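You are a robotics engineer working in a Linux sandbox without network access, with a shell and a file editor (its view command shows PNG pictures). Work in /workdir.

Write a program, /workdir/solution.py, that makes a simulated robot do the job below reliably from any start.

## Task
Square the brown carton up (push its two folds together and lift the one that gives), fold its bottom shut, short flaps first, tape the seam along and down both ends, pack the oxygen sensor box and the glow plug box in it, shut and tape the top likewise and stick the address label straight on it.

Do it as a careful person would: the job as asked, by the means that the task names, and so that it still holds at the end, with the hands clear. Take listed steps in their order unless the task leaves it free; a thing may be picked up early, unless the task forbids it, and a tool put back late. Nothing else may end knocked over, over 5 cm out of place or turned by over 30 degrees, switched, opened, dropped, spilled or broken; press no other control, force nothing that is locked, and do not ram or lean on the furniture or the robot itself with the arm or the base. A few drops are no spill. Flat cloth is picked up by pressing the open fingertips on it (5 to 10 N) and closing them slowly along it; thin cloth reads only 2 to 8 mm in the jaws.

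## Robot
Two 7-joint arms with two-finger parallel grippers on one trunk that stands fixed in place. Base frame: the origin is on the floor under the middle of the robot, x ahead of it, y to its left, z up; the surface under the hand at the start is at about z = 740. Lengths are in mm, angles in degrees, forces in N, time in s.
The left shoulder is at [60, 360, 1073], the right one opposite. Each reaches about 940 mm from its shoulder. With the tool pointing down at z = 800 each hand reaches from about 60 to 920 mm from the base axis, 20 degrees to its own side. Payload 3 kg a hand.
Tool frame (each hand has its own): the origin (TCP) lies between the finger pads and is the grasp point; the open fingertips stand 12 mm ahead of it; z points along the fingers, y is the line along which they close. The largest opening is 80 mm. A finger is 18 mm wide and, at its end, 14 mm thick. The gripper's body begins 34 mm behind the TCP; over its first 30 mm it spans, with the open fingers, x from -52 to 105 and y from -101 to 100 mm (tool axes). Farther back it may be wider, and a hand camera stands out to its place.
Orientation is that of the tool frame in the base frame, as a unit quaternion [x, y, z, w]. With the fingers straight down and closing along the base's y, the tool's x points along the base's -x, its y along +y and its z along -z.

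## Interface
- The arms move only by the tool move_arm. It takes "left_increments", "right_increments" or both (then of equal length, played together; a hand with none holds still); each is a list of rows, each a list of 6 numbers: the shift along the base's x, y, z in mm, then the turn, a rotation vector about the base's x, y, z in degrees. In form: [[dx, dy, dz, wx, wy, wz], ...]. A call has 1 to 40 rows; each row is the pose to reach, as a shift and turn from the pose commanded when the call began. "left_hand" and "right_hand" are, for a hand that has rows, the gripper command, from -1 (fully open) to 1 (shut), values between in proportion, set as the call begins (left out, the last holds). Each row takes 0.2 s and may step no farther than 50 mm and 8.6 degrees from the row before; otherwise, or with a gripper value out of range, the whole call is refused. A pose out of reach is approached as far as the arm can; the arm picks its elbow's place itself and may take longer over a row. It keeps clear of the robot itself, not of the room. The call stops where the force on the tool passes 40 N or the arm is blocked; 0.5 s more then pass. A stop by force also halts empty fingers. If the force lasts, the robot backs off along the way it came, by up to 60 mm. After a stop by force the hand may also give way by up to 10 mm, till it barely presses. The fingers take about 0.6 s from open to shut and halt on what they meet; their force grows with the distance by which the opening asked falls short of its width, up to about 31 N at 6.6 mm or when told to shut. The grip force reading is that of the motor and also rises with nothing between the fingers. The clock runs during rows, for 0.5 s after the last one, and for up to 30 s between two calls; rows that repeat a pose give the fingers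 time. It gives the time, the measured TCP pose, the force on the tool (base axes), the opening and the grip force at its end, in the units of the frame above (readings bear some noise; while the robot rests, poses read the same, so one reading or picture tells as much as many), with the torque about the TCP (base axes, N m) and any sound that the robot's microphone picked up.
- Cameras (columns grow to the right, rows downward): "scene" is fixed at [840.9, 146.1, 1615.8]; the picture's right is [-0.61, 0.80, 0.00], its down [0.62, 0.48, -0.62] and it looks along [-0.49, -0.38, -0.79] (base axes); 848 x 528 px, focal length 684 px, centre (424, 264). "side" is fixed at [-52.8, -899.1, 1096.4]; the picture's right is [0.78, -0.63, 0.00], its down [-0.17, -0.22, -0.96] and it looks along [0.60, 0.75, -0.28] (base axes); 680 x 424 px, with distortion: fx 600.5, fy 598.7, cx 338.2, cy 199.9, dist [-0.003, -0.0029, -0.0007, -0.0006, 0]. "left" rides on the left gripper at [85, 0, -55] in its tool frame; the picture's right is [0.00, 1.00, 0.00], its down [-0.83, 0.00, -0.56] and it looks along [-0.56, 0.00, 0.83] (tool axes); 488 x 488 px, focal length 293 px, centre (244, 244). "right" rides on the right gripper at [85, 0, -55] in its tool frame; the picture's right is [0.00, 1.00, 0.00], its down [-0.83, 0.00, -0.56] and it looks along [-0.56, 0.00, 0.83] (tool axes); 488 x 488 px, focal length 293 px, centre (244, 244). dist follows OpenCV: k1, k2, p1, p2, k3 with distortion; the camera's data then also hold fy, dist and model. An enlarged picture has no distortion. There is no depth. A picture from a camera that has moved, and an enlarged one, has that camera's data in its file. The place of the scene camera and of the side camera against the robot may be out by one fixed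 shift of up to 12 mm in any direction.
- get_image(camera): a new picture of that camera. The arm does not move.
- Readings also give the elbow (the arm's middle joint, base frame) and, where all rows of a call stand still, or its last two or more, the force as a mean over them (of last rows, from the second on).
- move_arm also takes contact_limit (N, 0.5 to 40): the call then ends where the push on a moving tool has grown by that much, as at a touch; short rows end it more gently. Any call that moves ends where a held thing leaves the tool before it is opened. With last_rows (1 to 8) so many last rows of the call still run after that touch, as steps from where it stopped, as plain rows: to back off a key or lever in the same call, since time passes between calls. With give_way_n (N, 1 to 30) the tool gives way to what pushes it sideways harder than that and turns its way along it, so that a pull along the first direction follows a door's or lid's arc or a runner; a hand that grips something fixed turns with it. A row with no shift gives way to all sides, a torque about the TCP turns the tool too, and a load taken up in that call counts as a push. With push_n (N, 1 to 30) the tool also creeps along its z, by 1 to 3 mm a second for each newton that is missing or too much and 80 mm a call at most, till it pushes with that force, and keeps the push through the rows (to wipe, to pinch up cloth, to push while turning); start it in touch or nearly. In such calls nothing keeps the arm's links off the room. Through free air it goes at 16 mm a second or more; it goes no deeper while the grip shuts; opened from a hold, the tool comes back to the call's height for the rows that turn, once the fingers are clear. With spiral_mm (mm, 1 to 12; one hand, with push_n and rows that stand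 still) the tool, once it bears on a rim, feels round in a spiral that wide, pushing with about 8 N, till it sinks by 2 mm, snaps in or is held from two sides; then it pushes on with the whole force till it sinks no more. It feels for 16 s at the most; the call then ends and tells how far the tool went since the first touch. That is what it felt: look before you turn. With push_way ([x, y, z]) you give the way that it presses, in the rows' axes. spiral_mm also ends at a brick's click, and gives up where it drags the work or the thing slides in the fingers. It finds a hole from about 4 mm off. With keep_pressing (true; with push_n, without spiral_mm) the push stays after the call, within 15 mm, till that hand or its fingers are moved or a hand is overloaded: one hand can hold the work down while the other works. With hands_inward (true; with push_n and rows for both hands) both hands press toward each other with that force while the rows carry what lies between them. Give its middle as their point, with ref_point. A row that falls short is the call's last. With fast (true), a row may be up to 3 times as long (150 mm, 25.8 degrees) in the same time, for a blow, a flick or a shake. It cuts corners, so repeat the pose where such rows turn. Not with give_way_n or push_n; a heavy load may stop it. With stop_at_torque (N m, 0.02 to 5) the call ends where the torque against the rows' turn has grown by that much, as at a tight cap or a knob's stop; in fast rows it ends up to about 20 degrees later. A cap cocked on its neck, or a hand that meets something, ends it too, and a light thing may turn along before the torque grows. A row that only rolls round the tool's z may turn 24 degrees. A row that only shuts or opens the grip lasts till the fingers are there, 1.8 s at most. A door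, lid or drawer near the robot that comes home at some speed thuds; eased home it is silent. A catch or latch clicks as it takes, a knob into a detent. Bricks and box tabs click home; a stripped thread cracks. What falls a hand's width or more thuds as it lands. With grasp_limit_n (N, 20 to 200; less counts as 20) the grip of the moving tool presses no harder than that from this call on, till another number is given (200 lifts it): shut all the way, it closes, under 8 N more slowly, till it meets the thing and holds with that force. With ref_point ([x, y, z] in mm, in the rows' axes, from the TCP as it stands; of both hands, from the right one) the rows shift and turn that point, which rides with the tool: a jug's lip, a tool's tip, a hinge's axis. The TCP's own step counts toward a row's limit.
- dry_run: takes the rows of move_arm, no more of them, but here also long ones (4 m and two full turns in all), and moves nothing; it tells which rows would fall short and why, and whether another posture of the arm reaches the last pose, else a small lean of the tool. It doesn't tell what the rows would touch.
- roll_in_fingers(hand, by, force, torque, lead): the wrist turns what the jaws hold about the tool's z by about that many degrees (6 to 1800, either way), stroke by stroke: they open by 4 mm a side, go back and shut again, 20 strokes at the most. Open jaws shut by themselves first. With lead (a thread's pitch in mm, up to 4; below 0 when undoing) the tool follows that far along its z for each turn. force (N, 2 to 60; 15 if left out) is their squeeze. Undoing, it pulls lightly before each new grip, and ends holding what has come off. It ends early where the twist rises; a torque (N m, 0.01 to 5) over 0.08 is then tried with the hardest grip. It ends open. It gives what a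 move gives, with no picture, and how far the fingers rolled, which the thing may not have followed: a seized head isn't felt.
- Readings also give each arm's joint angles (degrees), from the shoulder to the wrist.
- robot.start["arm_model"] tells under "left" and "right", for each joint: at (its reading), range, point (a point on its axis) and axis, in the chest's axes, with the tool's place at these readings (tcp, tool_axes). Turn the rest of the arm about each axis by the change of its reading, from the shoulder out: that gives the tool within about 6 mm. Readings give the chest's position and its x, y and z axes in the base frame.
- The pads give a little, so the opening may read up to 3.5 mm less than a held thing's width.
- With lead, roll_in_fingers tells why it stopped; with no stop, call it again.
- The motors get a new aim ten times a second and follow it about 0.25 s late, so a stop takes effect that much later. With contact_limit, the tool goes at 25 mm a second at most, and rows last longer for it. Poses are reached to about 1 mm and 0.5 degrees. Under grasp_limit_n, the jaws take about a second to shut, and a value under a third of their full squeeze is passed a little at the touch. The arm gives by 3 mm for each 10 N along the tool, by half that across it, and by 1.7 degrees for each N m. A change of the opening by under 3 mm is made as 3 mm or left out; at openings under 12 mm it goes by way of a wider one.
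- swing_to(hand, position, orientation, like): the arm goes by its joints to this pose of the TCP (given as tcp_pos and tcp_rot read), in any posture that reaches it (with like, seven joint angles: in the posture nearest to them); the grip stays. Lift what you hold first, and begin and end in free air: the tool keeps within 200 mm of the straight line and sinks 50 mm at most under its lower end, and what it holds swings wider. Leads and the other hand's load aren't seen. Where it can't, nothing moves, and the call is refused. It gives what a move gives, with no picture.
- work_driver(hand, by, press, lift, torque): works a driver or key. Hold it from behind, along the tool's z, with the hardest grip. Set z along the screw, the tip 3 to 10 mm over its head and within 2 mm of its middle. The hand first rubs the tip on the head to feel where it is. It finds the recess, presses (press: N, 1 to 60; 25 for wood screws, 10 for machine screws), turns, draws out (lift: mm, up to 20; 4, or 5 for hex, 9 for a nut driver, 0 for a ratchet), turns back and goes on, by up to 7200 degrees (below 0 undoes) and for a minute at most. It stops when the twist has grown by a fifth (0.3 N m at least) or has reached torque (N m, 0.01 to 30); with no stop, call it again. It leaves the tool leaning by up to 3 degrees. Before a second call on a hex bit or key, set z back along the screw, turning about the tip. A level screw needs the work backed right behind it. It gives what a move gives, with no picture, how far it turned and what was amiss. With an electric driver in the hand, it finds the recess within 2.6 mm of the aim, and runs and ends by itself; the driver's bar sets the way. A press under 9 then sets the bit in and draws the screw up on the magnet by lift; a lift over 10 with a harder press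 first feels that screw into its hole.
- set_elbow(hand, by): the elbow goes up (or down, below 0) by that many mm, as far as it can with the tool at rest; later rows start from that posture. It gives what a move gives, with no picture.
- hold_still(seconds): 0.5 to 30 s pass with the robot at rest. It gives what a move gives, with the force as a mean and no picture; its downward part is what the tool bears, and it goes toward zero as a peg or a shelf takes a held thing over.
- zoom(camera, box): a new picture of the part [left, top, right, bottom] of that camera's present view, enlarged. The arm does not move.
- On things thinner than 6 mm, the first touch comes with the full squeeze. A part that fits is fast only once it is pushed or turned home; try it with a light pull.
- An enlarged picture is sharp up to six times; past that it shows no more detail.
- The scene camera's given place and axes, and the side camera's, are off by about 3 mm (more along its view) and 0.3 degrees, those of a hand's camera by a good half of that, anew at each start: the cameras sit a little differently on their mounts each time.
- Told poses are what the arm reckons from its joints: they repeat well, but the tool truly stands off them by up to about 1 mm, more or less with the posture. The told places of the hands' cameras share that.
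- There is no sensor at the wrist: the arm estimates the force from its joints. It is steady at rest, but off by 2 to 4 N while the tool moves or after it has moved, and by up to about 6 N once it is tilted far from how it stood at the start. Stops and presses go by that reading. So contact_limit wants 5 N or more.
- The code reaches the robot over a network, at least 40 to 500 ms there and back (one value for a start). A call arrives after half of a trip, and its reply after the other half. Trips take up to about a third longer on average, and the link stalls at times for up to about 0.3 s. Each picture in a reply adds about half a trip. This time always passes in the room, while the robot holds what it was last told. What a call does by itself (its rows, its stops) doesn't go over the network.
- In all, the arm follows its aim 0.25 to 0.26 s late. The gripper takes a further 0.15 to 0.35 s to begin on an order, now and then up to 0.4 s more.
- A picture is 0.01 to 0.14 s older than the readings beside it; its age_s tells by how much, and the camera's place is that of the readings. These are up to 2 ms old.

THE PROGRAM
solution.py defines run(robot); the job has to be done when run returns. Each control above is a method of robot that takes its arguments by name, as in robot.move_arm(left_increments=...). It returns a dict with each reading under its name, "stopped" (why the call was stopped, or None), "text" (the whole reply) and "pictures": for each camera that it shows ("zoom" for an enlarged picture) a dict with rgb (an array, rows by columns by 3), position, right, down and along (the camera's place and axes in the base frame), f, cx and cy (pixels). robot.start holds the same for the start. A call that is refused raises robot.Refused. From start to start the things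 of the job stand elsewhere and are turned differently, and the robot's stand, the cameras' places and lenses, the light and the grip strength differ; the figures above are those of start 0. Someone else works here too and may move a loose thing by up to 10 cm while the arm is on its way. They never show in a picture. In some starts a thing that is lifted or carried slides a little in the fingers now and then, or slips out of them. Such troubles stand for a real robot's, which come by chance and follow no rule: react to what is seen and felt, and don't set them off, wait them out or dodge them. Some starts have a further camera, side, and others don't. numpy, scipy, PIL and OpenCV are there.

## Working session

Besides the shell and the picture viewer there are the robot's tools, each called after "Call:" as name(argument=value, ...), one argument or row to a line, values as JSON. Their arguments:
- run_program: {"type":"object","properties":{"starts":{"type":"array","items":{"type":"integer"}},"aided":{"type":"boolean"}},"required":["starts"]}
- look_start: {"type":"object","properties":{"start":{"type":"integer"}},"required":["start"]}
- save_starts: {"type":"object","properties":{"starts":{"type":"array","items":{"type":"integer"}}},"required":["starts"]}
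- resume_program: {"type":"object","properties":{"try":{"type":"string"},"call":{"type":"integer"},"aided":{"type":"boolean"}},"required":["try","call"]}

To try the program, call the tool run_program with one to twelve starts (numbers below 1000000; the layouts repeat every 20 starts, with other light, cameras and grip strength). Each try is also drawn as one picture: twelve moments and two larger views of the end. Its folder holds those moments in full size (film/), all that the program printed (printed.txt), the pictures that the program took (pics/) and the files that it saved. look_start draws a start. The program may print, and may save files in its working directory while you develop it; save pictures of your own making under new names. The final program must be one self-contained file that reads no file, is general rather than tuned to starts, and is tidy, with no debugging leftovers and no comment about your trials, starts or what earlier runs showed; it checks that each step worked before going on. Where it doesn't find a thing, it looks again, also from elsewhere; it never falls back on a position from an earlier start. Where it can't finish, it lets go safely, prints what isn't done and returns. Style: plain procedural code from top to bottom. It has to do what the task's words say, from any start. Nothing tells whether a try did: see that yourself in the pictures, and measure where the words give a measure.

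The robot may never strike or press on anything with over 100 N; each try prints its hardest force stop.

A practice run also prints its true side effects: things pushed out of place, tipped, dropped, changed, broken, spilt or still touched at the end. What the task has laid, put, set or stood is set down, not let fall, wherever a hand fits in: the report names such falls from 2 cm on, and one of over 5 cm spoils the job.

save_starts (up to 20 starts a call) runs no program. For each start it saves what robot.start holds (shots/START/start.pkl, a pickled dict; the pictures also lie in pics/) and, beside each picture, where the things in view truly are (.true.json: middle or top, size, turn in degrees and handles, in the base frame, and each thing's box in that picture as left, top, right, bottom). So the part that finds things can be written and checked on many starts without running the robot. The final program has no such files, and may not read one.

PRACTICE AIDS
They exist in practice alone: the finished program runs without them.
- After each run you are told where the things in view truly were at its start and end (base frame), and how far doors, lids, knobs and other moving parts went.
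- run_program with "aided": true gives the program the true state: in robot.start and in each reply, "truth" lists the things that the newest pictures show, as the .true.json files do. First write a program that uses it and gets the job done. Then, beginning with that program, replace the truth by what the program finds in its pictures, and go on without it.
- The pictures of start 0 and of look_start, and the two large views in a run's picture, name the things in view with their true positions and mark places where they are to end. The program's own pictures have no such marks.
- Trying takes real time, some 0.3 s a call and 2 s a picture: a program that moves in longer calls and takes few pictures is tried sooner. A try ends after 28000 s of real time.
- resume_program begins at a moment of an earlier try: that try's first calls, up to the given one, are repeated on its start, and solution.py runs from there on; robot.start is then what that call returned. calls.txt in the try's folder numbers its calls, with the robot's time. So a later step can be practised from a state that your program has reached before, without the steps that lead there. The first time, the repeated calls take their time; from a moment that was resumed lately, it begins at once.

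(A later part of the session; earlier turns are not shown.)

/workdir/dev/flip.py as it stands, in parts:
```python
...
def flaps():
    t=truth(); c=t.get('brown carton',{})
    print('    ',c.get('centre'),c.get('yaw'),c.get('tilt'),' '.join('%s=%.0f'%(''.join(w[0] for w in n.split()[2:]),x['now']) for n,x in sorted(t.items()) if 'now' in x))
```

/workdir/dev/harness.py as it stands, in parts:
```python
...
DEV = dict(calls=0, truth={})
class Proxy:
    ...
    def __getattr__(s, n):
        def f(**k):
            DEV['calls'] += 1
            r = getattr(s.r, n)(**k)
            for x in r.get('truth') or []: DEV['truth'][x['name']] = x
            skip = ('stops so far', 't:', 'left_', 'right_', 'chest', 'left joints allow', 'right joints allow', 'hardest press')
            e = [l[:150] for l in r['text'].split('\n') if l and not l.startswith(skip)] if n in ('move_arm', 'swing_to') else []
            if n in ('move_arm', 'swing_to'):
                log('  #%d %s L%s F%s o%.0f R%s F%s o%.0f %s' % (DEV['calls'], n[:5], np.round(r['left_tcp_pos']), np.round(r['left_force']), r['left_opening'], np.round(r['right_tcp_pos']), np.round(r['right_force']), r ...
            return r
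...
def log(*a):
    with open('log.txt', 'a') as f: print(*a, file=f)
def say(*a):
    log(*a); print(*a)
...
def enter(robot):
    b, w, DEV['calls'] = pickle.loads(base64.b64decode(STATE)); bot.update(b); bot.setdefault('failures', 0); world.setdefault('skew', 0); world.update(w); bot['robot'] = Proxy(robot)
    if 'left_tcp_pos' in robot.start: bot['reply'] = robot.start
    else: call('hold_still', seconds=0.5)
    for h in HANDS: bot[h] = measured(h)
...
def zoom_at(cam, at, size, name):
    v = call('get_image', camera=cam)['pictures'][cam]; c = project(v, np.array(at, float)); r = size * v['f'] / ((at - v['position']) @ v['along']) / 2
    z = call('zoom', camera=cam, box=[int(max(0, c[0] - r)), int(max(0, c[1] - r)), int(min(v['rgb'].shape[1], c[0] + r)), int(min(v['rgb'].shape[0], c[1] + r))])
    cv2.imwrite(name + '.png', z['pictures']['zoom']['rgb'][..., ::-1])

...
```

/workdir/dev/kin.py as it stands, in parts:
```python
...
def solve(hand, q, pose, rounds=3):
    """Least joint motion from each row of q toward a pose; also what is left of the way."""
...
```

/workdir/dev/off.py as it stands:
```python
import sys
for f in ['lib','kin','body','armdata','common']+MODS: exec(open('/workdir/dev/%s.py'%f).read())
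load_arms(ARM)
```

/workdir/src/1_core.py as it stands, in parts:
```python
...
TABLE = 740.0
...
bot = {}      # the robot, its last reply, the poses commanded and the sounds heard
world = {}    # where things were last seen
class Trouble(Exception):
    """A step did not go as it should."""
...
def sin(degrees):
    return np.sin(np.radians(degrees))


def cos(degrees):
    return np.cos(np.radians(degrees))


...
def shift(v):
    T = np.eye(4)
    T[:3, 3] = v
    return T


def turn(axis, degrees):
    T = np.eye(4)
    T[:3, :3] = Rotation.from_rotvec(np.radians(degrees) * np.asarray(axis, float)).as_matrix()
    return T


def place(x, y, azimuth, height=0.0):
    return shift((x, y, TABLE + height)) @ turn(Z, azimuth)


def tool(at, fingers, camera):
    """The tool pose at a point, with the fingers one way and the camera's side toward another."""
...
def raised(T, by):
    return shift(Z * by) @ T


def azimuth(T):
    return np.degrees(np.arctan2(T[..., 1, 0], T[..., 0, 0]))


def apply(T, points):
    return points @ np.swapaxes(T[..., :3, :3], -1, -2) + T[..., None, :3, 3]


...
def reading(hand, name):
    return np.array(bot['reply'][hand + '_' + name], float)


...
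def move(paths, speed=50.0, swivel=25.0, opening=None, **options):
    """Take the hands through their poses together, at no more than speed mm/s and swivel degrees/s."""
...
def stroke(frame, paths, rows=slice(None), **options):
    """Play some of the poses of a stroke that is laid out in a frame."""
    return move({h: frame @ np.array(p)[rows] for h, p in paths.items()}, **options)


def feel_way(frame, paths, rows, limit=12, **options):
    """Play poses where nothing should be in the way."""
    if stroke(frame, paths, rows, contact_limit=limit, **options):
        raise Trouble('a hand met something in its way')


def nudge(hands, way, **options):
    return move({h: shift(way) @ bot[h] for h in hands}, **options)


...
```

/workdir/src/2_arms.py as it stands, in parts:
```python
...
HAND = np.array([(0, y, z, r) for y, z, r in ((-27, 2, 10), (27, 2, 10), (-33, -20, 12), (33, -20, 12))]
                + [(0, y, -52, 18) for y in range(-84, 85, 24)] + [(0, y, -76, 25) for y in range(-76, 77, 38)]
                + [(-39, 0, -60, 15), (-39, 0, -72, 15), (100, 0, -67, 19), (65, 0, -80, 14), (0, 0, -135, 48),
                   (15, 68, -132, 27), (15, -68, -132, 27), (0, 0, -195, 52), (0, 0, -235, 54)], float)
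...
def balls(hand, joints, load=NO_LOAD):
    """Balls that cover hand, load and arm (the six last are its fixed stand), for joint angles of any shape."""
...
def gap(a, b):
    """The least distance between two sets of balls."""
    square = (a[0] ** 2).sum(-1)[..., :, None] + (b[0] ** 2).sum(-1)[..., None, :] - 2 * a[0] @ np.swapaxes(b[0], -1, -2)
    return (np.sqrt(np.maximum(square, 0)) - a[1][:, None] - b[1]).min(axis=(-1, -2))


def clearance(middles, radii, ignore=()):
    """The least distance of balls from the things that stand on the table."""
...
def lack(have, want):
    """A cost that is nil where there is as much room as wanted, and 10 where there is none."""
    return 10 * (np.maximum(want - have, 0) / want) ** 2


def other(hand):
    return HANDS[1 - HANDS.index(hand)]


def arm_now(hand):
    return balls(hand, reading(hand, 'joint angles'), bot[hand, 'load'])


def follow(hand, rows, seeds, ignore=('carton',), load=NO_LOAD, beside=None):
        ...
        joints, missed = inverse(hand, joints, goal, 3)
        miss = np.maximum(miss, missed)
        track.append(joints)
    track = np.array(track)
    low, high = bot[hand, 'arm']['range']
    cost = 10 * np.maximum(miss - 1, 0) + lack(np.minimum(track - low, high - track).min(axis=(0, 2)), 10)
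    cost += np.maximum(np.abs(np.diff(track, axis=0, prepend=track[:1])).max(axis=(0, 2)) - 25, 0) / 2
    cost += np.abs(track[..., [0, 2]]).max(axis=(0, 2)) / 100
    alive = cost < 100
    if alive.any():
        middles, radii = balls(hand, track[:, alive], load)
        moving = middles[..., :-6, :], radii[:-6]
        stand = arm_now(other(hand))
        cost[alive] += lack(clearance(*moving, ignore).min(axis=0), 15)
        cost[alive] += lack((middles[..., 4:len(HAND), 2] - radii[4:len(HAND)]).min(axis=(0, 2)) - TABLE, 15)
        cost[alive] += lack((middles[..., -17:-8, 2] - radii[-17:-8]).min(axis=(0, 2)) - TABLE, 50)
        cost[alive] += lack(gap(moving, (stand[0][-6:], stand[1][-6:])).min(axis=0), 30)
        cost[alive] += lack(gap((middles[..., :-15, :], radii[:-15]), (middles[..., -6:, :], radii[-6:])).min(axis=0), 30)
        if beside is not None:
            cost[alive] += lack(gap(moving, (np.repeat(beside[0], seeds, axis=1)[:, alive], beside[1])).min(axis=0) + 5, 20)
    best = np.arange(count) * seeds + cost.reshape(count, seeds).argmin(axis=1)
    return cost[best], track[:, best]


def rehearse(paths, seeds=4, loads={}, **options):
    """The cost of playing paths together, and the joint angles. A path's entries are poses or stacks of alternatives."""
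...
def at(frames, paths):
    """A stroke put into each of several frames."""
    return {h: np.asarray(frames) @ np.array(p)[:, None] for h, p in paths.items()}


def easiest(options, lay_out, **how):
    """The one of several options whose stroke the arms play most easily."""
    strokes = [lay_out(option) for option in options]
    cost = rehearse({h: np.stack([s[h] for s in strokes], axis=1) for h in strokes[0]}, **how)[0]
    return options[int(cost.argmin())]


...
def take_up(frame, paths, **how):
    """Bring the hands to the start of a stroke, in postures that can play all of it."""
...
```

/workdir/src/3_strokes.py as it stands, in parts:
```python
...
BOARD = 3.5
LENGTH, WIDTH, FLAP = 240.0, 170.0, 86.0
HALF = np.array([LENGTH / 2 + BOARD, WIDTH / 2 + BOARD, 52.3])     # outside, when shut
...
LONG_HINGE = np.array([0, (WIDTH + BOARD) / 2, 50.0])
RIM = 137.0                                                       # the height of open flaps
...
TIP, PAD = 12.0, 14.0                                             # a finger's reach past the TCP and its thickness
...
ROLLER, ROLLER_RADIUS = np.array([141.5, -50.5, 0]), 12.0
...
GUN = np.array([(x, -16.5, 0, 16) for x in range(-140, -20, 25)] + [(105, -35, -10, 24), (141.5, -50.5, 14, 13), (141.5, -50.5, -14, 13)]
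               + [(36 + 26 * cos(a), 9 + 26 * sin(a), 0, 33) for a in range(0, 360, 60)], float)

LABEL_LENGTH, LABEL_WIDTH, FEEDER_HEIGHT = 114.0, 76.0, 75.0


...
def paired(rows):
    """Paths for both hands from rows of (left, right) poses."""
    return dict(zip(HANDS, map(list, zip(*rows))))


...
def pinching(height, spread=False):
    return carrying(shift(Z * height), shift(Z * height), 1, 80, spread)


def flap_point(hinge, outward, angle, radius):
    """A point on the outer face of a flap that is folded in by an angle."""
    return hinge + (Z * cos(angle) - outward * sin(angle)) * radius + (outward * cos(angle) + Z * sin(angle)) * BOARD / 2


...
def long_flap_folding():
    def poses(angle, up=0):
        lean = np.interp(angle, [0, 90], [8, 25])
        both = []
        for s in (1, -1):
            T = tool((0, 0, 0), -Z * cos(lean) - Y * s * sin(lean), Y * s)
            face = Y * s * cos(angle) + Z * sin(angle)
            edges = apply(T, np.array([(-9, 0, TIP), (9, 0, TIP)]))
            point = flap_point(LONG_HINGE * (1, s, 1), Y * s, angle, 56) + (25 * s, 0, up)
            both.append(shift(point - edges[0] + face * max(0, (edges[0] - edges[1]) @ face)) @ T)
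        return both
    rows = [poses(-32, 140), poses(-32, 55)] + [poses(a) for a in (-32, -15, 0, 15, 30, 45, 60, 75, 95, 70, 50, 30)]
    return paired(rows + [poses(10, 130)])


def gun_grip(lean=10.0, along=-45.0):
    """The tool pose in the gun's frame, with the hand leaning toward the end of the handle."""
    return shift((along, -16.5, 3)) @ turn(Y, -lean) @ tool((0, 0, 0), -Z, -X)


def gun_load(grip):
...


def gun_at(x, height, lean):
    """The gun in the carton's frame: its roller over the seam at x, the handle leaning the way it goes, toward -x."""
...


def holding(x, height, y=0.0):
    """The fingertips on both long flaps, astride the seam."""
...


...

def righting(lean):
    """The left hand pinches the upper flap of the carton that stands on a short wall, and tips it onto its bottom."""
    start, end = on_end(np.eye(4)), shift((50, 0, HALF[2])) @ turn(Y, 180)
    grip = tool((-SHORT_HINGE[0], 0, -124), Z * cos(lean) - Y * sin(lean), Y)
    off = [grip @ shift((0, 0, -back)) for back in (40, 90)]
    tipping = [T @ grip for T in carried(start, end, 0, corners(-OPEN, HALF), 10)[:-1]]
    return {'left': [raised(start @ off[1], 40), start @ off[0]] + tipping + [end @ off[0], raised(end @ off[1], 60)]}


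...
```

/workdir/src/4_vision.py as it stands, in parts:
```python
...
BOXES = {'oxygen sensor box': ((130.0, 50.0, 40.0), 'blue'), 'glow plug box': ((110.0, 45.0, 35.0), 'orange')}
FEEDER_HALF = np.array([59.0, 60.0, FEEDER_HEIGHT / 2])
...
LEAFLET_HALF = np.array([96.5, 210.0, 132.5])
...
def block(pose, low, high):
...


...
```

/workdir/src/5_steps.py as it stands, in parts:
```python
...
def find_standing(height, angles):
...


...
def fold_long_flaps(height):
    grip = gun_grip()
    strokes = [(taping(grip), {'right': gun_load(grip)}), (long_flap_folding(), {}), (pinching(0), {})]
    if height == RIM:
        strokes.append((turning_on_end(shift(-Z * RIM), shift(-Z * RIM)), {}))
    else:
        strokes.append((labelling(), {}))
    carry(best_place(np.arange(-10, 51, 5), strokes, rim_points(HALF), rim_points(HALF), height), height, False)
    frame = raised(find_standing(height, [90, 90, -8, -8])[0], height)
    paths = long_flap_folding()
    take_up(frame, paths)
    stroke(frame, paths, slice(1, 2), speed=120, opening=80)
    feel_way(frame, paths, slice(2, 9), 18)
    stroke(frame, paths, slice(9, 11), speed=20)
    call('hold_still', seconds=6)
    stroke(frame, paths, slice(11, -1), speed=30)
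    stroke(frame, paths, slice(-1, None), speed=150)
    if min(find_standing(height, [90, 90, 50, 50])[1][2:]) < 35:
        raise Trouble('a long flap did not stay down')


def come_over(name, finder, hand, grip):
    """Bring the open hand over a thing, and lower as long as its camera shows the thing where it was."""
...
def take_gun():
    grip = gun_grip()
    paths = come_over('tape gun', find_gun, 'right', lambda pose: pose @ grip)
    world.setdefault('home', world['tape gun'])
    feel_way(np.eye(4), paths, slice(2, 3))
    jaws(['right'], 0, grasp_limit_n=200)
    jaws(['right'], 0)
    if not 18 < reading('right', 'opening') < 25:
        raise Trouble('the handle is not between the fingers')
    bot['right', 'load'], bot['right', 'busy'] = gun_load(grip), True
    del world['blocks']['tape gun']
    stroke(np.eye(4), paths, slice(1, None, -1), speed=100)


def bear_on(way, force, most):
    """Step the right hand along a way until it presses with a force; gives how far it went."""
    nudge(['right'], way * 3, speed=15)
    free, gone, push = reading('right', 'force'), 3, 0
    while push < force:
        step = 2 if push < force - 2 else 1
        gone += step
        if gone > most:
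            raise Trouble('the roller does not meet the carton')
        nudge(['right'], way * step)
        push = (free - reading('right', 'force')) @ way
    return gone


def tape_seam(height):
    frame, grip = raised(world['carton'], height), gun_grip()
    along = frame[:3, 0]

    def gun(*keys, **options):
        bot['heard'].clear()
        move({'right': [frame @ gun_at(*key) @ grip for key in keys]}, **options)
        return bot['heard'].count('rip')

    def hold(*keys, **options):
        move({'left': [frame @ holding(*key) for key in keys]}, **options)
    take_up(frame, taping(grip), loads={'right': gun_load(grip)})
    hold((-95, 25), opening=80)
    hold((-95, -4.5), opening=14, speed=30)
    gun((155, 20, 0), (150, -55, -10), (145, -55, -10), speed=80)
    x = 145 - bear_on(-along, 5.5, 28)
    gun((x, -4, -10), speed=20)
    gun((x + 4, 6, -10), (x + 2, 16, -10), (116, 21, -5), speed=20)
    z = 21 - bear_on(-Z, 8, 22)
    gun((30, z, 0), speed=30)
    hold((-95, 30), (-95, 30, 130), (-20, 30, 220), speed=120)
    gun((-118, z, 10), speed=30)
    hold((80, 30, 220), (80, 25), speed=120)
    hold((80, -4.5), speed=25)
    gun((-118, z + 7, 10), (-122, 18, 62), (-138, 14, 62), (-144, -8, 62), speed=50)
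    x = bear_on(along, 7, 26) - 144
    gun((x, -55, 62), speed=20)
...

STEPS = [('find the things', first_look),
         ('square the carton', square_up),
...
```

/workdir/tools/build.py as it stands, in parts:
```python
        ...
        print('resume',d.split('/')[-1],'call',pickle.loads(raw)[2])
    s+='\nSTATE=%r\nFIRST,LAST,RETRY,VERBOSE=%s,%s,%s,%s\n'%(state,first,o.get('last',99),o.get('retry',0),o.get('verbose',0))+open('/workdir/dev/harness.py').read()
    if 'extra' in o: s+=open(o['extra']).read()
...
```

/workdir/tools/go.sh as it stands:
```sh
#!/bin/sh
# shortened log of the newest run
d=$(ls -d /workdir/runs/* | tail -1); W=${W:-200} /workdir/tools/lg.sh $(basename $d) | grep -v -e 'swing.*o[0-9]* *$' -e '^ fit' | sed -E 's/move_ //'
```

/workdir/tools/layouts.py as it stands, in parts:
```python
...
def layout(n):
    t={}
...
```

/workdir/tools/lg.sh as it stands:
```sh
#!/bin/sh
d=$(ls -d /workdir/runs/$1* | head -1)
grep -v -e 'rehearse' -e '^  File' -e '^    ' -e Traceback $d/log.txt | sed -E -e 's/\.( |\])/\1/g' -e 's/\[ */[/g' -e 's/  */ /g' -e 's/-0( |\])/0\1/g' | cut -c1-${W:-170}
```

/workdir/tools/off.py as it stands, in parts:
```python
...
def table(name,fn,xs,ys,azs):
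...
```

```bash
cd /workdir; cat > out/o23.py <<'E'
exec(open('/workdir/tools/off.py').read())
xs,ys=(440,480,520,560,600),(-320,-260,-200,-140)
azs=(-90,-80,-70,-60,-50,-40)
def T(name,paths,H,**k): table(name+' H%d'%H,lambda C:rehearse(at([place(*c,H) for c in C],paths),**k)[0],xs,ys,azs)
def grip_of(b,u,cam): return shift((u,-16.5,3))@turn(Y,-b)@tool((0,0,0),-Z,X*cam)
for b,u,cam in ((27,-38,1),(15,-45,-1),(30,-63,-1)):
  g=grip_of(b,u,cam)
  for l0,l1 in ((-48,75),):
    keys=[(160,60,l0),(150,-55,l0),(134,-55,l0),(134,10,l0),(110,10,-10),(-118,10,0),(-134,10,l1),(-134,-55,l1),(-175,-55,l1)]
    for H in (RIM,HALF[2]):
        T('b%d cam%d lean %d %d'%(b,cam,l0,l1),{'right':[gun_at(*k)@g for k in keys]},H,loads={'right':gun_load(g)},seeds=40)
E
time python3 out/o23.py; grep -h ' edge' runs/04[78]_*/log.txt runs/05*/log.txt runs/06*/log.txt 2>/dev/null| head -3; for d in runs/04[78]_*; do echo $d $(grep -h 'edge' $d/log.txt $d/printed.txt 2>/dev/null | head -1); done
```

```text
## b27 cam1 lean -48 75 H137 2.1s cols y (-320, -260, -200, -140) az (-90, -80, -70, -60, -50, -40)
440  11  7 10  # |  11 11  9 24 |  11 11 11 14 |  11 10 11 11 |   # 10  4 10 |   #  #  6  1
480  11 11 10 10 |  11 11 10 11 |   5 12 11 11 |   2  3 12 11 |  27  2  1  4 |   # 36  3  1
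520  11  6 10 10 |  11 11 10 13 |   2 11 11 10 |   1  1  5 15 |  15  3  1  1 |   # 26  7  5
560  11 12 12  # |  13 12  8 13 |   1  7 14 15 |   5  1  2 30 |  66 11  5  1 |   #  #  # 11
600  11 13 89  # |  57  #  8 11 |   1  4 13 10 |  11  7  5 12 |   #  # 11 11 |   #  #  #  #
## b27 cam1 lean -48 75 H52 1.6s cols y (-320, -260, -200, -140) az (-90, -80, -70, -60, -50, -40)
440  24 23  #  # |   # 17 24  # |   #  # 11 13 |  52 15  # 18 |   # 45  9 93 |   #  # 32  6
480  17  #  #  # |   # 10 11  # |  10  # 11  9 |  21 10  #  # |   # 21  7 12 |   #  # 19 14
520   9  #  #  # |   # 19  8  # |   6  # 37  9 |  14 12 11  # |   #  # 15 12 |   #  #  #  #
560  10  #  #  # |   # 13  #  # |  12 11  # 11 |   # 15 11  # |   #  #  # 20 |   #  #  #  #
600  11  #  #  # |   # 11 70  # |  17 17  # 11 |   #  #  #  # |   #  #  #  # |   #  #  #  #
## b15 cam-1 lean -48 75 H137 1.8s cols y (-320, -260, -200, -140) az (-90, -80, -70, -60, -50, -40)
440   6 11 17 23 |   6  4  4 11 |  11  4  1  1 |  34  8  1  1 |   # 35  6 10 |   #  # 33 11
480   1  1 11  # |   3  1  1  4 |   9  6  1  1 |  20 11 11  1 |   # 72 35 11 |   #  #  #  #
520   1  1 11  # |   4  1  1  9 |  11  9  1  1 |   # 96 11  6 |   #  #  #  # |   #  #  #  #
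560   1  5  #  # |   7  1  6  # |   # 11  4  8 |   #  #  #  6 |   #  #  #  # |   #  #  #  #
600   5 12  #  # |   5  7 11  # |   # 55  3  7 |   #  #  # 11 |   #  #  #  # |   #  #  #  #
## b15 cam-1 lean -48 75 H52 1.5s cols y (-320, -260, -200, -140) az (-90, -80, -70, -60, -50, -40)
440  37 51  #  # |  36 40  #  # |  92 30 17  # |   #  # 23 14 |   #  #  # 14 |   #  #  #  #
480   #  #  #  # |  15 14  #  # |   # 15 13 14 |   #  # 13 13 |   #  #  #  # |   #  #  #  #
520  14  #  #  # |  13 14 60  # |   # 13 14 14 |   #  # 13 13 |   #  #  #  # |   #  #  #  #
560  13  #  #  # |  13 13  #  # |   # 13 13 13 |   #  #  # 10 |   #  #  #  # |   #  #  #  #
600  21  #  #  # |  10 10  #  # |   # 12 10 13 |   #  #  # 12 |   #  #  #  # |   #  #  #  #
## b30 cam-1 lean -48 75 H137 2.0s cols y (-320, -260, -200, -140) az (-90, -80, -70, -60, -50, -40)
440   7  8 15 16 |  10  5 14 39 |  13  8  5 29 |  68 22  7  2 |   # 13 24  9 |   #  #  6 10
480   4  5  1 15 |   6  3  3  9 |   9  6  2 18 |   6 19  7  3 |  13  1  9  9 |   # 17  2  2
520   1  2  5  1 |   4  4  2  5 |  11  6  3  8 |   2  7  8  6 |   8  4  3 13 |  60 15  9  8
560   3  3  8 13 |   6  6  4  1 |   8  9  7  6 |   7  4 13 11 |  19 11  9 15 |   #  #  # 13
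600   5 11 11 12 |  10 11  4  2 |   7 12 11 79 |  12 12 11 11 |   # 15 13 12 |   # 15 13 15
## b30 cam-1 lean -48 75 H52 1.6s cols y (-320, -260, -200, -140) az (-90, -80, -70, -60, -50, -40)
440   #  4  5 13 |   # 54  4 19 |   #  # 53 16 |  69  #  # 88 |   # 23  #  # |   #  # 19  9
480  34  2  5  5 |   # 97  4  1 |   # 84  # 10 |   8  #  #  # |  46 12  8  # |   # 53 12 11
520  11  1  1 11 |   #  #  3  1 |  84  #  #  8 |  11 11  #  # |  23 11 11 11 |   # 28 11 11
560  10  1  2  9 |   #  #  3  1 |  11  #  # 11 |  11 11  #  # |   # 65 11 29 |   #  #  #  #
600  10  1  7 13 |   # 44  6 11 |  24  # 29  # |   # 15 76  # |   #  #  #  # |   #  #  #  #
 edge (np.int64(184), np.float64(0.0))
 edge (np.int64(184), np.float64(0.0))
runs/047_start5
runs/048_start10
runs/048_start14
runs/048_start17
runs/048_start2
runs/048_start27
runs/048_start9
real	0m11.094s
user	0m10.301s
sys	0m0.865s
```

```bash
cd /workdir; cat >> tools/off.py <<'E'
def set_layout(n,boxes=True):
    """obstacles of layout n from the saved truth"""
    sys.path.insert(0,'/workdir/tools'); from layouts import layout
    t=layout(n); world['blocks']={}
    for k,name in (('oxygen sensor box',)*2,('glow plug box',)*2):
        if boxes: s=np.array(BOXES[name][0]); world['blocks'][name]=[block(place(*t[k]['centre'][:2],t[k]['yaw']),s*(-.5,-.5,0),s*(.5,.5,1))]
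    f=t.get('label feeder',dict(centre=(863,80),yaw=-90)); p=place(*f['centre'][:2],f['yaw']+90)
    world['blocks']['feeder']=[block(p,FEEDER_HALF*(-1,-1,0),FEEDER_HALF*(1,1,2)),block(p,(-83,-38,70),(31,38,75))]; world['feeder']=p
    edge={14:490,10:420,9:385,11:350,17:400,1:260,3:285,2:215,12:230,19:215,18:255,6:215,15:235,13:195,8:200}.get(n,185); world['edge']=(edge,0)
    l=t.get('leaflet',dict(centre=(edge+585,f['centre'][1]-340),yaw=-90)); x,y,z=LEAFLET_HALF
    lean=place(*l['centre'][:2],l['yaw']+90)@shift(Z*z)@turn(Y,np.degrees(np.arctan2(x,z))); world['blocks']['leaflet']=[block(lean,(0,-y,-np.hypot(x,z)),(40,y,np.hypot(x,z)))]
E
cat > out/o23.py <<'E'
exec(open('/workdir/tools/off.py').read())
xs,ys=(440,480,520,560),(-350,-300,-250,-200)
azs=(-100,-90,-80,-70,-60,-50)
def T(name,paths,H,**k): table(name+' H%d'%H,lambda C:rehearse(at([place(*c,H) for c in C],paths),**k)[0],xs,ys,azs)
def grip_of(b,u,cam): return shift((u,-16.5,3))@turn(Y,-b)@tool((0,0,0),-Z,X*cam)
def tp(g,l0,l1,xh):
    A=(-95,0); away=(-420,200,60); away2=(-xh*0-200,220,60)
    rows=[((-95,110),(160,60,l0)),(A,(150,-55,l0)),(A,(134,-55,l0)),(A,(134,10,l0)),(A,(110,10,-10)),(A,(30,10,-10)),((-95,40),(30,10,-10)),(away,(30,10,-10)),(away,(-118,10,-10)),
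      ((-420,260,60),(-134,10,l1)),(away2,(-134,10,l1)),((xh,150,0),(-134,10,l1)),((xh,0),(-134,10,l1)),((xh,0),(-134,-55,l1)),((xh,0),(-175,-55,l1))]
    p=paired([(holding(*h),gun_at(*k)@g) for h,k in rows]); return {'right':p['right'],'left':p['left']}
for b,u,cam in ((30,-63,-1),(27,-38,1)):
  g=grip_of(b,u,cam)
  for H in (RIM,HALF[2]):
        set_layout(0,H==RIM)
        T('b%d cam%d'%(b,cam),tp(g,-45,62,0),H,loads={'right':gun_load(g)},seeds=40)
E
time python3 out/o23.py
```

```text
bash:  7532 Killed                     python3 out/o23.py

real	0m23.655s
user	0m17.071s
sys	0m6.723s
```

```bash
cd /workdir; free -g | head -2; nproc; python3 - <<'E'
s=open('src/2_arms.py').read()
a=s.index("    alive = cost < 100\n"); b=s.index("    best = np.arange(count) * seeds")
new='''    alive = np.flatnonzero(cost < 100)
    if len(alive):
        stand, rooms = arm_now(other(hand)), []
        for i, joints in enumerate(track[:, alive]):
            middles, radii = balls(hand, joints, load)
            moving, height = (middles[:, :-6], radii[:-6]), middles[..., 2] - radii - TABLE
            rooms.append([lack(clearance(*moving, ignore), 15), lack(height[:, 4:len(HAND)].min(axis=1), 15),
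                          lack(height[:, -17:-8].min(axis=1), 50), lack(gap(moving, (stand[0][-6:], stand[1][-6:])), 30),
                          lack(gap((middles[:, :-15], radii[:-15]), (middles[:, -6:], radii[-6:])), 30)])
            if beside is not None:
                rooms[-1].append(lack(gap(moving, (beside[0][i, alive // seeds], beside[1])) + 5, 20))
        cost[alive] += np.max(rooms, axis=0).sum(axis=0)
'''
s=s[:a]+new+s[b:]
open('src/2_arms.py','w').write(s)
E
time python3 out/o23.py
```

```text
               total        used        free      shared  buff/cache   available
Mem:               3           0           3           0           0           3
2
## b30 cam-1 H137 9.7s cols y (-350, -300, -250, -200) az (-100, -90, -80, -70, -60, -50)
440   # 96  #  # |   # 24  9 15 |   # 11  2  8 |   # 12  6  2 |   # 11 11 11 |   #  #  9 10
480   #  # 28 14 |   #  #  8  7 |   #  #  3  3 |   #  # 11  5 |   #  #  6 11 |   #  #  1  1
520   #  # 38 16 |   #  # 20  4 |   #  # 10  1 |   #  # 15  8 |   #  # 14 11 |   #  #  4  2
560   #  #  # 11 |   #  #  #  6 |   #  #  #  9 |   #  #  # 12 |   #  #  # 12 |   #  #  # 17
## b30 cam-1 H52 8.0s cols y (-350, -300, -250, -200) az (-100, -90, -80, -70, -60, -50)
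440   # 27 20 83 |   # 12  8 58 |   #  # 11 30 |   # 88  # 14 |   # 14 11  # |   # 59 16  4
480   # 38 24 64 |   # 27  7 53 |   #  # 13 53 |   #  8  # 49 |   #  4  3 13 |   # 26 10  8
520   #  # 67 61 |   #  # 13 58 |   #  # 13 53 |   #  # 92  # |   #  # 11 21 |   #  # 60 60
560   #  #  #  # |   #  # 71 56 |   #  # 32 53 |   #  # 54  # |   #  # 71 67 |   #  #  #  #
## b27 cam1 H137 8.9s cols y (-350, -300, -250, -200) az (-100, -90, -80, -70, -60, -50)
440   # 48 85  # |   # 11  9 11 |   # 11 11  8 |   #  7 11 11 |   #  8  2 10 |   # 67  6  1
480   #  # 11  # |   #  # 10 11 |   #  # 11  7 |   #  #  9 11 |   #  #  1  5 |   #  #  2  1
520   #  # 11 11 |   #  # 11 13 |   #  # 11 10 |   #  # 49 12 |   #  #  2  1 |   #  #  2  1
560   #  #  # 14 |   #  #  # 14 |   #  #  # 12 |   #  #  # 60 |   #  #  #  1 |   #  #  # 13
## b27 cam1 H52 8.2s cols y (-350, -300, -250, -200) az (-100, -90, -80, -70, -60, -50)
440   #  #  #  # |   # 24 28  # |   # 95 26  # |   # 13 73 16 |   # 27 12  8 |   #  # 29  9
480   #  #  #  # |   # 64  #  # |   # 59 13  # |   #  6  9 41 |   # 13  2  8 |   # 39 15  7
520   #  #  #  # |   #  #  #  # |   #  # 11  # |   #  #  9 75 |   #  # 11 21 |   #  # 60 60
560   #  #  #  # |   #  #  #  # |   #  # 15  # |   #  # 29 61 |   #  # 65 62 |   #  #  #  #
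real	0m35.548s
user	0m33.652s
sys	0m1.904s
```

```bash
cd /workdir; cat > out/o23.py <<'E'
exec(open('/workdir/tools/off.py').read())
xs,ys=(440,480,520,560),(-300,-250,-200)
azs=(-75,-68,-60,-52,-45)
def T(name,paths,H,**k): table(name+' H%d'%H,lambda C:rehearse(at([place(*c,H) for c in C],paths),**k)[0],xs,ys,azs)
def grip_of(b,u,cam): return shift((u,-16.5,3))@turn(Y,-b)@tool((0,0,0),-Z,X*cam)
def hold(x,h,y,a): return tool((x,y,HALF[2]+TIP+h),-Z,(cos(a),sin(a),0))
def tp(g,l0,l1,xh,a0,a1):
    A=(-100,0,0,a0); am=(a0+a1)/2; away=(-400,170,80,am)
    rows=[((-100,110,0,a0),(160,60,l0)),(A,(150,-55,l0)),(A,(134,-55,l0)),(A,(134,10,l0)),(A,(110,10,-10)),(A,(35,10,-10)),((-100,40,0,a0),(35,10,-10)),(away,(35,10,-10)),(away,(-118,10,-10)),
      ((-400,230,80,a1),(-134,10,l1)),((-200,210,70,a1),(-134,10,l1)),((xh,150,0,a1),(-134,10,l1)),((xh,0,0,a1),(-134,10,l1)),((xh,0,0,a1),(-134,-55,l1)),((xh,0,0,a1),(-175,-55,l1))]
    p=paired([(hold(*h),gun_at(*k)@g) for h,k in rows]); return {'right':p['right'],'left':p['left']}
g=grip_of(27,-38,1)
for xh,a0,a1 in ((0,180,180),(-60,0,0),(-30,180,90),(-30,180,270)):
  for H in (HALF[2],):
        set_layout(0,H==RIM)
        T('%s'%((xh,a0,a1),),tp(g,-45,62,xh,a0,a1),H,loads={'right':gun_load(g)},seeds=40)
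E
time python3 out/o23.py
```

```text
## (0, 180, 180) H52 5.5s cols y (-300, -250, -200) az (-75, -68, -60, -52, -45)
440  11 13 19 |  15 11 11 |  27 12  8 |   # 20  8 |   # 60 17
480   7 11 53 |   6  9 28 |  13  2  8 |  32 12  2 |   # 36 21
520   # 12 60 |   #  5 61 |   # 11 21 |   # 44 44 |   #  #  #
560   # 34 61 |   # 19 61 |   # 65 62 |   #  #  # |   #  #  #
## (-60, 0, 0) H52 5.0s cols y (-300, -250, -200) az (-75, -68, -60, -52, -45)
440   # 88 93 |  16 15 20 |  29 13  9 |   # 20  8 |   # 60 17
480  28 33  # |  11 18 44 |  14  4  9 |  31 13  4 |   # 36 21
520  26 30 77 |  16 60  # |  12 12 24 |  46 45 45 |   #  #  #
560  28 26 74 |  24  # 94 |  37 66 70 |   #  #  # |   #  #  #
## (-30, 180, 90) H52 5.8s cols y (-300, -250, -200) az (-75, -68, -60, -52, -45)
440  12 14 19 |  16 12 12 |  28 13  9 |   # 21  8 |   # 60 18
480   7 12 54 |   7 10 29 |  13  3  9 |  31 13  3 |   # 37 22
520   9 13 60 |   3  6 62 |  12 12 22 |  46 45 45 |   #  #  #
560   # 14 62 |   # 13 62 |   # 64 63 |   #  #  # |   #  #  #
## (-30, 180, 270) H52 5.5s cols y (-300, -250, -200) az (-75, -68, -60, -52, -45)
440  12 14 19 |  16 12 12 |  28 13  9 |   # 21  9 |   # 61 18
480   7 12 54 |   7 10 29 |  13  3  9 |  31 13  3 |   # 37 22
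520   9 13 60 |   3  6 62 |  12 12 22 |  46 45 45 |   #  #  #
560   # 14 62 |   # 13 62 |   # 64 63 |   #  #  # |   #  #  #
real	0m22.449s
user	0m21.002s
sys	0m1.507s
```

```bash
cd /workdir; python3 - <<'E'
s=open('src/3_strokes.py').read()
a=s.index("def gun_grip("); b=s.index("def righting(")
new='''def dialling(angles, by):
    """The open fingers go into the slot between the half shut long flaps and turn the carton like a screw."""
    edges = [flap_point(LONG_HINGE * (1, s, 1), Y * s, a, FLAP) for s, a in zip((1, -1), angles)]
    play = np.degrees(np.arcsin(np.clip((edges[0][1] - edges[1][1] - 2 * BOARD) / 110, 0, 0.8))) - 9.5
    low = np.array([0, (edges[0][1] + edges[1][1]) / 2, min(edges[0][2], edges[1][2]) - 18 + TIP])
    return [turn(Z, a) @ shift(low + Z * up) @ turn(Z, np.sign(by) * more) for a, more, up in
            ((0, 0, 130), (0, 0, 40), (0, 0, 0), (0, play, 0), (by / 2, play, 0), (by, play, 0), (by, 0, 0), (by, 0, 130))]


def gun_at(x, height, lean):
    """The hand that holds the gun with its roller over the seam at x, the handle leaning the way it goes, toward -x."""
    return shift((x, 0, HALF[2] + height)) @ tool((0, 0, 0), -Y, X * sin(lean) - Z * cos(lean)) @ shift(-ROLLER) @ GUN_GRIP


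def holding(x, height, y=0.0, camera=180.0):
    """The fingertips on both long flaps."""
    return tool((x, y, HALF[2] + TIP + height), -Z, (cos(camera), sin(camera), 0))


def taping():
    """The tape goes up one end, along the seam and down the other; the left hand holds ahead of the gun, then behind it."""
    ahead, aside, behind = (-100, -4.5), (-400, 170, 80, 135), (-30, -3, 0, 90)
    rows = [((-100, 110), (175, 90, -45)), ((-100, 25), (175, 30, -45)), (ahead, (175, 30, -45)), (ahead, (148, -52, -45)),     # 0
            (ahead, (134, -52, -45)), (ahead, (134, -3, -45)), (ahead, (135, 8, -42)), (ahead, (129, 15, -35)),                 # 4
            (ahead, (117, 18, -10)), (ahead, (117, 10, -10)), (ahead, (30, 10, -10)), ((-100, 40), (30, 10, -10)),              # 8
            (aside, (30, 10, -10)), (aside, (-120, 10, -10)), (aside, (-123, 16, -10)), ((-400, 230, 80, 90), (-131, 16, 62)),  # 12
            ((-200, 210, 70, 90), (-140, 10, 62)), ((-30, 150, 0, 90), (-144, -6, 62)), ((-30, 20, 0, 90), (-144, -6, 62)),     # 16
            (behind, (-144, -6, 62)), (behind, (-134, -6, 62)), (behind, (-134, -52, 62)), (behind, (-190, -40, 62)),           # 19
            ((-30, 130, 0, 90), (-195, 0, 62))]                                                                                 # 23
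    return {'right': [gun_at(*gun) for hold, gun in rows], 'left': [holding(*hold) for hold, gun in rows]}


'''
s=s[:a]+new+s[b:]
s=s.replace('''
LABEL_LENGTH, LABEL_WIDTH''','''GUN_GRIP = shift((-39, -16.5, 2)) @ turn(Y, -26) @ tool((0, 0, 0), -Z, X)      # the hand leans toward the end of the handle
GUN_LOAD = np.column_stack([apply(np.linalg.inv(GUN_GRIP), GUN[:, :3]), GUN[:, 3]])

LABEL_LENGTH, LABEL_WIDTH''')
s=s.replace("for a in (-32, -15, 0, 15, 30, 45, 60, 75, 95, 70, 50, 30)]","for a in (-32, -15, 0, 15, 30, 45, 60, 75, 95, 70, 50, 30)]")
open('src/3_strokes.py','w').write(s)
s=open('src/5_steps.py').read()
s=s.replace('''    grip = gun_grip()
    paths = come_over('tape gun', find_gun, 'right', lambda pose: pose @ grip)''','''    paths = come_over('tape gun', find_gun, 'right', lambda pose: pose @ GUN_GRIP)''').replace("gun_load(grip), True","GUN_LOAD, True")
open('src/5_steps.py','w').write(s)
E
cat > dev/x1.py <<'E'
def run(robot):
    enter(robot)
    try:
        frame, angles = find_standing(RIM, [90, 90, 48, 48])
        frame = raised(frame, RIM)
        goal = -62
        def lay(cam): return {'right': [frame @ T @ tool((0, 0, 0), -Z, Y * cam) for T in dialling(angles[2:], goal - azimuth(frame))]}
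        paths = lay(easiest((1, -1), lay))
        take_up(np.eye(4), paths)
        stroke(np.eye(4), paths, slice(1, 2), speed=120, opening=80)
        feel_way(np.eye(4), paths, slice(2, 3))
        stroke(np.eye(4), paths, slice(3, 7))
        stroke(np.eye(4), paths, slice(7, 8), speed=120)
        world['carton'] = place(*frame[:2, 3], goal)
        frame, angles = find_standing(RIM, angles)
        take_gun()
        zoom_at('scene', bot['right'][:3, 3], 400, 'g')
        b = {k: v for k, v in bot.items() if k != 'robot'}; b['reply'] = {k: v for k, v in b['reply'].items() if k not in ('pictures', 'truth')}
        pickle.dump((b, world, DEV['calls']), open('state6.pkl', 'wb'))
        for H in (RIM,):
            log('cost', rehearse(at([raised(world['carton'], H)], taping()), seeds=40, loads={'right': GUN_LOAD})[0])
    except Exception as e:
        say('FAILED', repr(e)); log(traceback.format_exc())
E
python3 tools/build.py from=064:5 extra=dev/x1.py
```

```text
resume 064_start5 call 133
```

Call:
resume_program(
  try="064_start5",
  call=133,
  aided=true,
)

```text
start 5: the program ran to its end; ended at 371 s after 29 calls; force stops 0; side effects: order gun is still touched; picture: runs/066_start5/film.png
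truly, at the start (base frame, mm): brown carton middle [447.0, -182.0, 742.0], turned -97.0 degrees; oxygen sensor box middle [285.0, 34.0, 760.0], turned 179.0 degrees; brown carton inside top [402.0, -176.0, 828.0], turned -97.0 degrees; glow plug box middle [319.0, 108.0, 757.0], turned -166.0 degrees; address label middle [485.0, 40.0, 815.0], turned -90.0 degrees; label feeder middle [511.0, 40.0, 777.0], turned -90.0 degrees; brown carton back top flap middle [519.0, -362.0, 752.0], turned to 0.0 degrees (shut 90.0, open 0.0); brown carton back wall middle [425.0, -350.0, 752.0], turned to 178.0 degrees (shut 90.0, open 0.0); brown carton right top flap middle [510.0, -396.0, 745.0], turned to -0.0 degrees (shut 90.0, open 0.0); brown carton right wall middle [421.0, -385.0, 745.0], turned to 2.0 degrees (shut 90.0, open 0.0); brown carton back bottom flap middle [332.0, -338.0, 752.0], turned to 0.0 degrees (shut 90.0, open 0.0); leaflet middle [769.0, -300.0, 873.0], turned -90.0 degrees; brown carton front top flap middle [540.0, -193.0, 742.0], turned to 0.0 degrees (shut 90.0, open 0.0); brown carton right bottom flap middle [332.0, -374.0, 745.0], turned to -0.0 degrees (shut 90.0, open 0.0); brown carton left top flap middle [540.0, -158.0, 749.0], turned to 0.0 degrees (shut 90.0, open 0.0); brown carton left wall middle [451.0, -147.0, 749.0], turned to 2.0 degrees (shut 90.0, open 0.0)
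truly, at the end (base frame, mm): brown carton middle [589.0, -179.0, 876.0], turned 128.0 degrees; oxygen sensor box middle [285.0, 34.0, 760.0], turned 179.0 degrees; brown carton inside top [520.0, -231.0, 921.0], turned 128.0 degrees; glow plug box middle [319.0, 108.0, 757.0], turned -166.0 degrees; address label middle [485.0, 40.0, 815.0], turned -90.0 degrees; red tape gun middle [384.0, -635.0, 977.0], turned 10.0 degrees; brown carton back wall middle [447.0, -279.0, 876.0], turned to 92.3 degrees (shut 90.0, open 0.0); brown carton back bottom flap middle [468.0, -263.0, 961.0], turned to 38.6 degrees (shut 90.0, open 0.0); brown carton left wall middle [592.0, -326.0, 876.0], turned to 87.7 degrees (shut 90.0, open 0.0); brown carton left bottom flap middle [567.0, -290.0, 922.0], turned to 92.0 degrees (shut 90.0, open 0.0); brown carton front bottom flap middle [571.0, -192.0, 964.0], turned to 31.6 degrees (shut 90.0, open 0.0); brown carton back top flap middle [448.0, -279.0, 783.0], turned to 1.3 degrees (shut 90.0, open 0.0); brown carton right bottom flap middle [469.0, -167.0, 923.0], turned to 90.7 degrees (shut 90.0, open 0.0)
truly, parts that move: brown carton back top flap turns from 90 (shut) to 0 (open) degrees: 0 at the start, 0 to 1.7 on the way, 1.3 at the end; brown carton back wall turns from 90 (shut) to 0 (open) degrees: 178 at the start, 89.9 to 178 on the way, 92.3 at the end; brown carton right top flap turns from 90 (shut) to 0 (open) degrees: -0 at the start, -0 to -0 on the way, -0 at the end; brown carton right wall turns from 90 (shut) to 0 (open) degrees: 2 at the start, 2 to 90.1 on the way, 87.7 at the end; brown carton back bottom flap turns from 90 (shut) to 0 (open) degrees: 0 at the start, -18.6 to 58.3 on the way, 38.6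 at the end; brown carton front top flap turns from 90 (shut) to 0 (open) degrees: 0 at the start, 0 to 0.8 on the way, 0.5 at the end; brown carton right bottom flap turns from 90 (shut) to 0 (open) degrees: -0 at the start, -0 to 172 on the way, 90.7 at the end; brown carton left top flap turns from 90 (shut) to 0 (open) degrees: 0 at the start, 0 to 0 on the way, 0 at the end
```

```bash
cd /workdir; tools/go.sh; grep 'carton' runs/064_start5/log.txt | tail -2 | cut -c1-250
```

```text
 #136 L[469 67 1295] F[-1 -2 -1] o80 R[364 -363 1348] F[2 0 1] o80 
 carton [521.9 -231.1 21.3] [119.7 71.2 40.1 41 3.7] bbf=40 fbf=38 rbf=91
 #140 L[469 66 1294] F[-2 -1 -1] o80 R[522 -230 1117] F[1 -1 0] o80 
 #141 L[469 66 1294] F[-2 -1 -1] o80 R[522 -230 1027] F[0 -1 1] o80 
 #142 L[469 66 1294] F[-2 -1 -1] o80 R[522 -230 987] F[1 -1 0] o80 
 #143 L[469 66 1294] F[-1 -2 -1] o80 R[522 -231 987] F[0 0 -1] o80 
 #144 L[469 66 1294] F[-1 -2 -1] o80 R[523 -231 1118] F[0 0 0] o80 
 #147 L[469 66 1295] F[-1 -1 -1] o80 R[364 -364 1348] F[1 -2 0] o80 
 carton [520.1 -228.5 -53 ] [110.9 82.8 33.1 39.5 2.5] true front [589.0, -179.0, 876.0] yaw 128.0 tilt 90 mid [518 -229 876] bbf=39 fbf=32 lbf=92 lw=88 rbf=91
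 #151 L[470 66 1295] F[-1 -2 0] o80 R[350 -656 981] F[0 -1 2] o80 
 #152 L[470 66 1295] F[-1 -2 0] o80 R[350 -656 981] F[0 -1 2] o80 
 #153 L[470 66 1295] F[-1 -3 0] o80 R[350 -656 981] F[0 -1 2] o80 
 gun [385.9 -634.7 10.7] [384.0, -636.0, 769.0] 10.0
 #155 L[470 66 1295] F[-1 -2 -1] o80 R[351 -657 840] F[-1 0 -1] o80 
 gun [386.4 -635.4 10.5] [384.0, -636.0, 769.0] 10.0
 #157 L[470 66 1295] F[-1 -2 -1] o80 R[351 -658 771] F[0 1 1] o80 
 #158 L[470 66 1295] F[-1 -2 -1] o80 R[351 -658 771] F[-1 1 1] o22 
 #159 L[470 66 1295] F[-1 -2 -1] o80 R[351 -658 771] F[0 1 1] o22 
 #160 L[470 65 1295] F[0 -2 -1] o80 R[350 -657 981] F[0 0 -4] o22 [-0.3 0.3 -0.2] 
cost [1.6]
 carton [ 519.6 -228.8   20.6] [79.  77.8 -7.1 -6.1  2.6] true front [492.0, -146.0, 876.0] yaw -160.0 tilt 90 mid [ 519.5 -228.5  876. ] bbf=-8 fbf=-7 lbf=92 lw=88 rbf=91
 carton [ 521.3 -230.4   21.4] [111.4  72.6  40.6  40.6   3.8] true front [494.0, -148.0, 876.0] yaw -160.0 tilt 90 mid [ 520.5 -230.5  876. ] bbf=40 btf=2 fbf=38 lbf=92 lw=88 rbf=91
```

View /workdir/runs/066_start5/g.png

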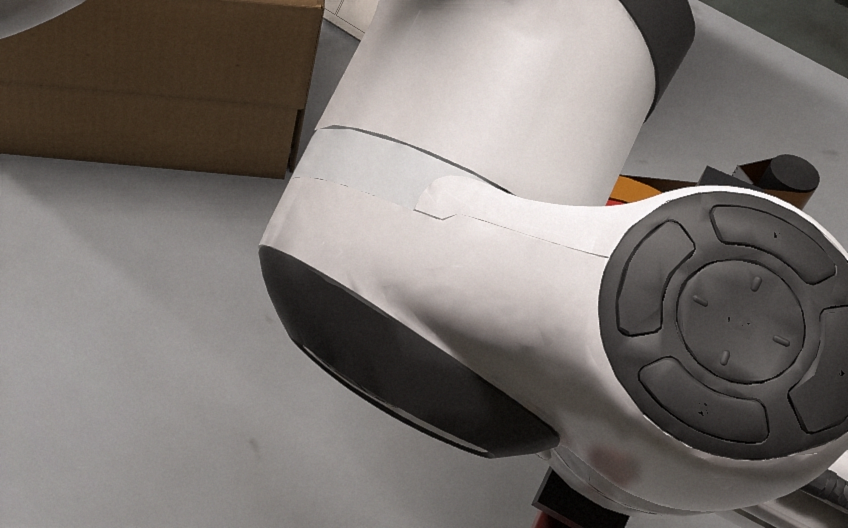

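```bash
cd /workdir; python3 - <<'E'
s=open('src/5_steps.py').read()
a=s.index("def bear_on("); b=s.index("STEPS = [")
new='''def bear_on(way, force, most):
    """Step the gun along a way until it presses with a force, or begins to turn in the fingers."""
    nudge(['right'], way * 3, speed=15)
    free, width, push = reading('right', 'force'), reading('right', 'opening'), 0
    for _ in range(most):
        nudge(['right'], way * (2 if push < force - 2 else 1))
        push = (free - reading('right', 'force')) @ way
        if push > force or reading('right', 'opening') > width + 1:
            return
    raise Trouble('the roller does not meet the carton')


def tape_seam(height):
    frame, paths = raised(world['carton'], height), taping()
    felt = np.zeros(3)

    def play(first, last, **options):
        stroke(frame, {'right': shift(felt) @ paths['right'], 'left': paths['left']}, slice(first, last + 1), **options)

    def press(row, way, force):
        bear_on(frame[:3, :3] @ way, force, 14)
        felt[:] = np.linalg.solve(frame, bot['right'])[:3, 3] - paths['right'][row][:3, 3]
        log('felt', felt, bot['heard']); bot['heard'].clear()
    take_up(frame, paths, loads={'right': GUN_LOAD})
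    move({'left': [frame @ holding(-100, 75), frame @ paths['left'][1]]}, speed=60, opening=80)
    move({'left': [frame @ paths['left'][2]]}, speed=30, opening=14)
    play(2, 3, speed=80)
    press(4, -X, 7)
    play(5, 8, speed=20)
    press(9, -Z, 8)
    play(10, 10, speed=30)
    play(11, 12, speed=120)
    play(13, 14, speed=30)
    play(15, 18, speed=100)
    play(19, 19, speed=25)
    felt[0] = 0
    press(20, X, 7)
    play(21, 22, speed=20)
    play(23, 23, speed=80)


'''
s=s[:a]+new+s[b:]
s=s.replace('''    grip = gun_grip()
    strokes = [(taping(grip), {'right': gun_load(grip)}), (long_flap_folding(), {}), (pinching(0), {})]''','''    strokes = [(long_flap_folding(), {}), (pinching(0), {})]''')
open('src/5_steps.py','w').write(s)
s=open('dev/harness.py').read()
s=s.replace("R%s F%s o%.0f %s'","R%s F%s o%.1f %s'")
open('dev/harness.py','w').write(s)
E
python3 tools/build.py from=066:6
```

```text
resume 066_start5 call 162
```

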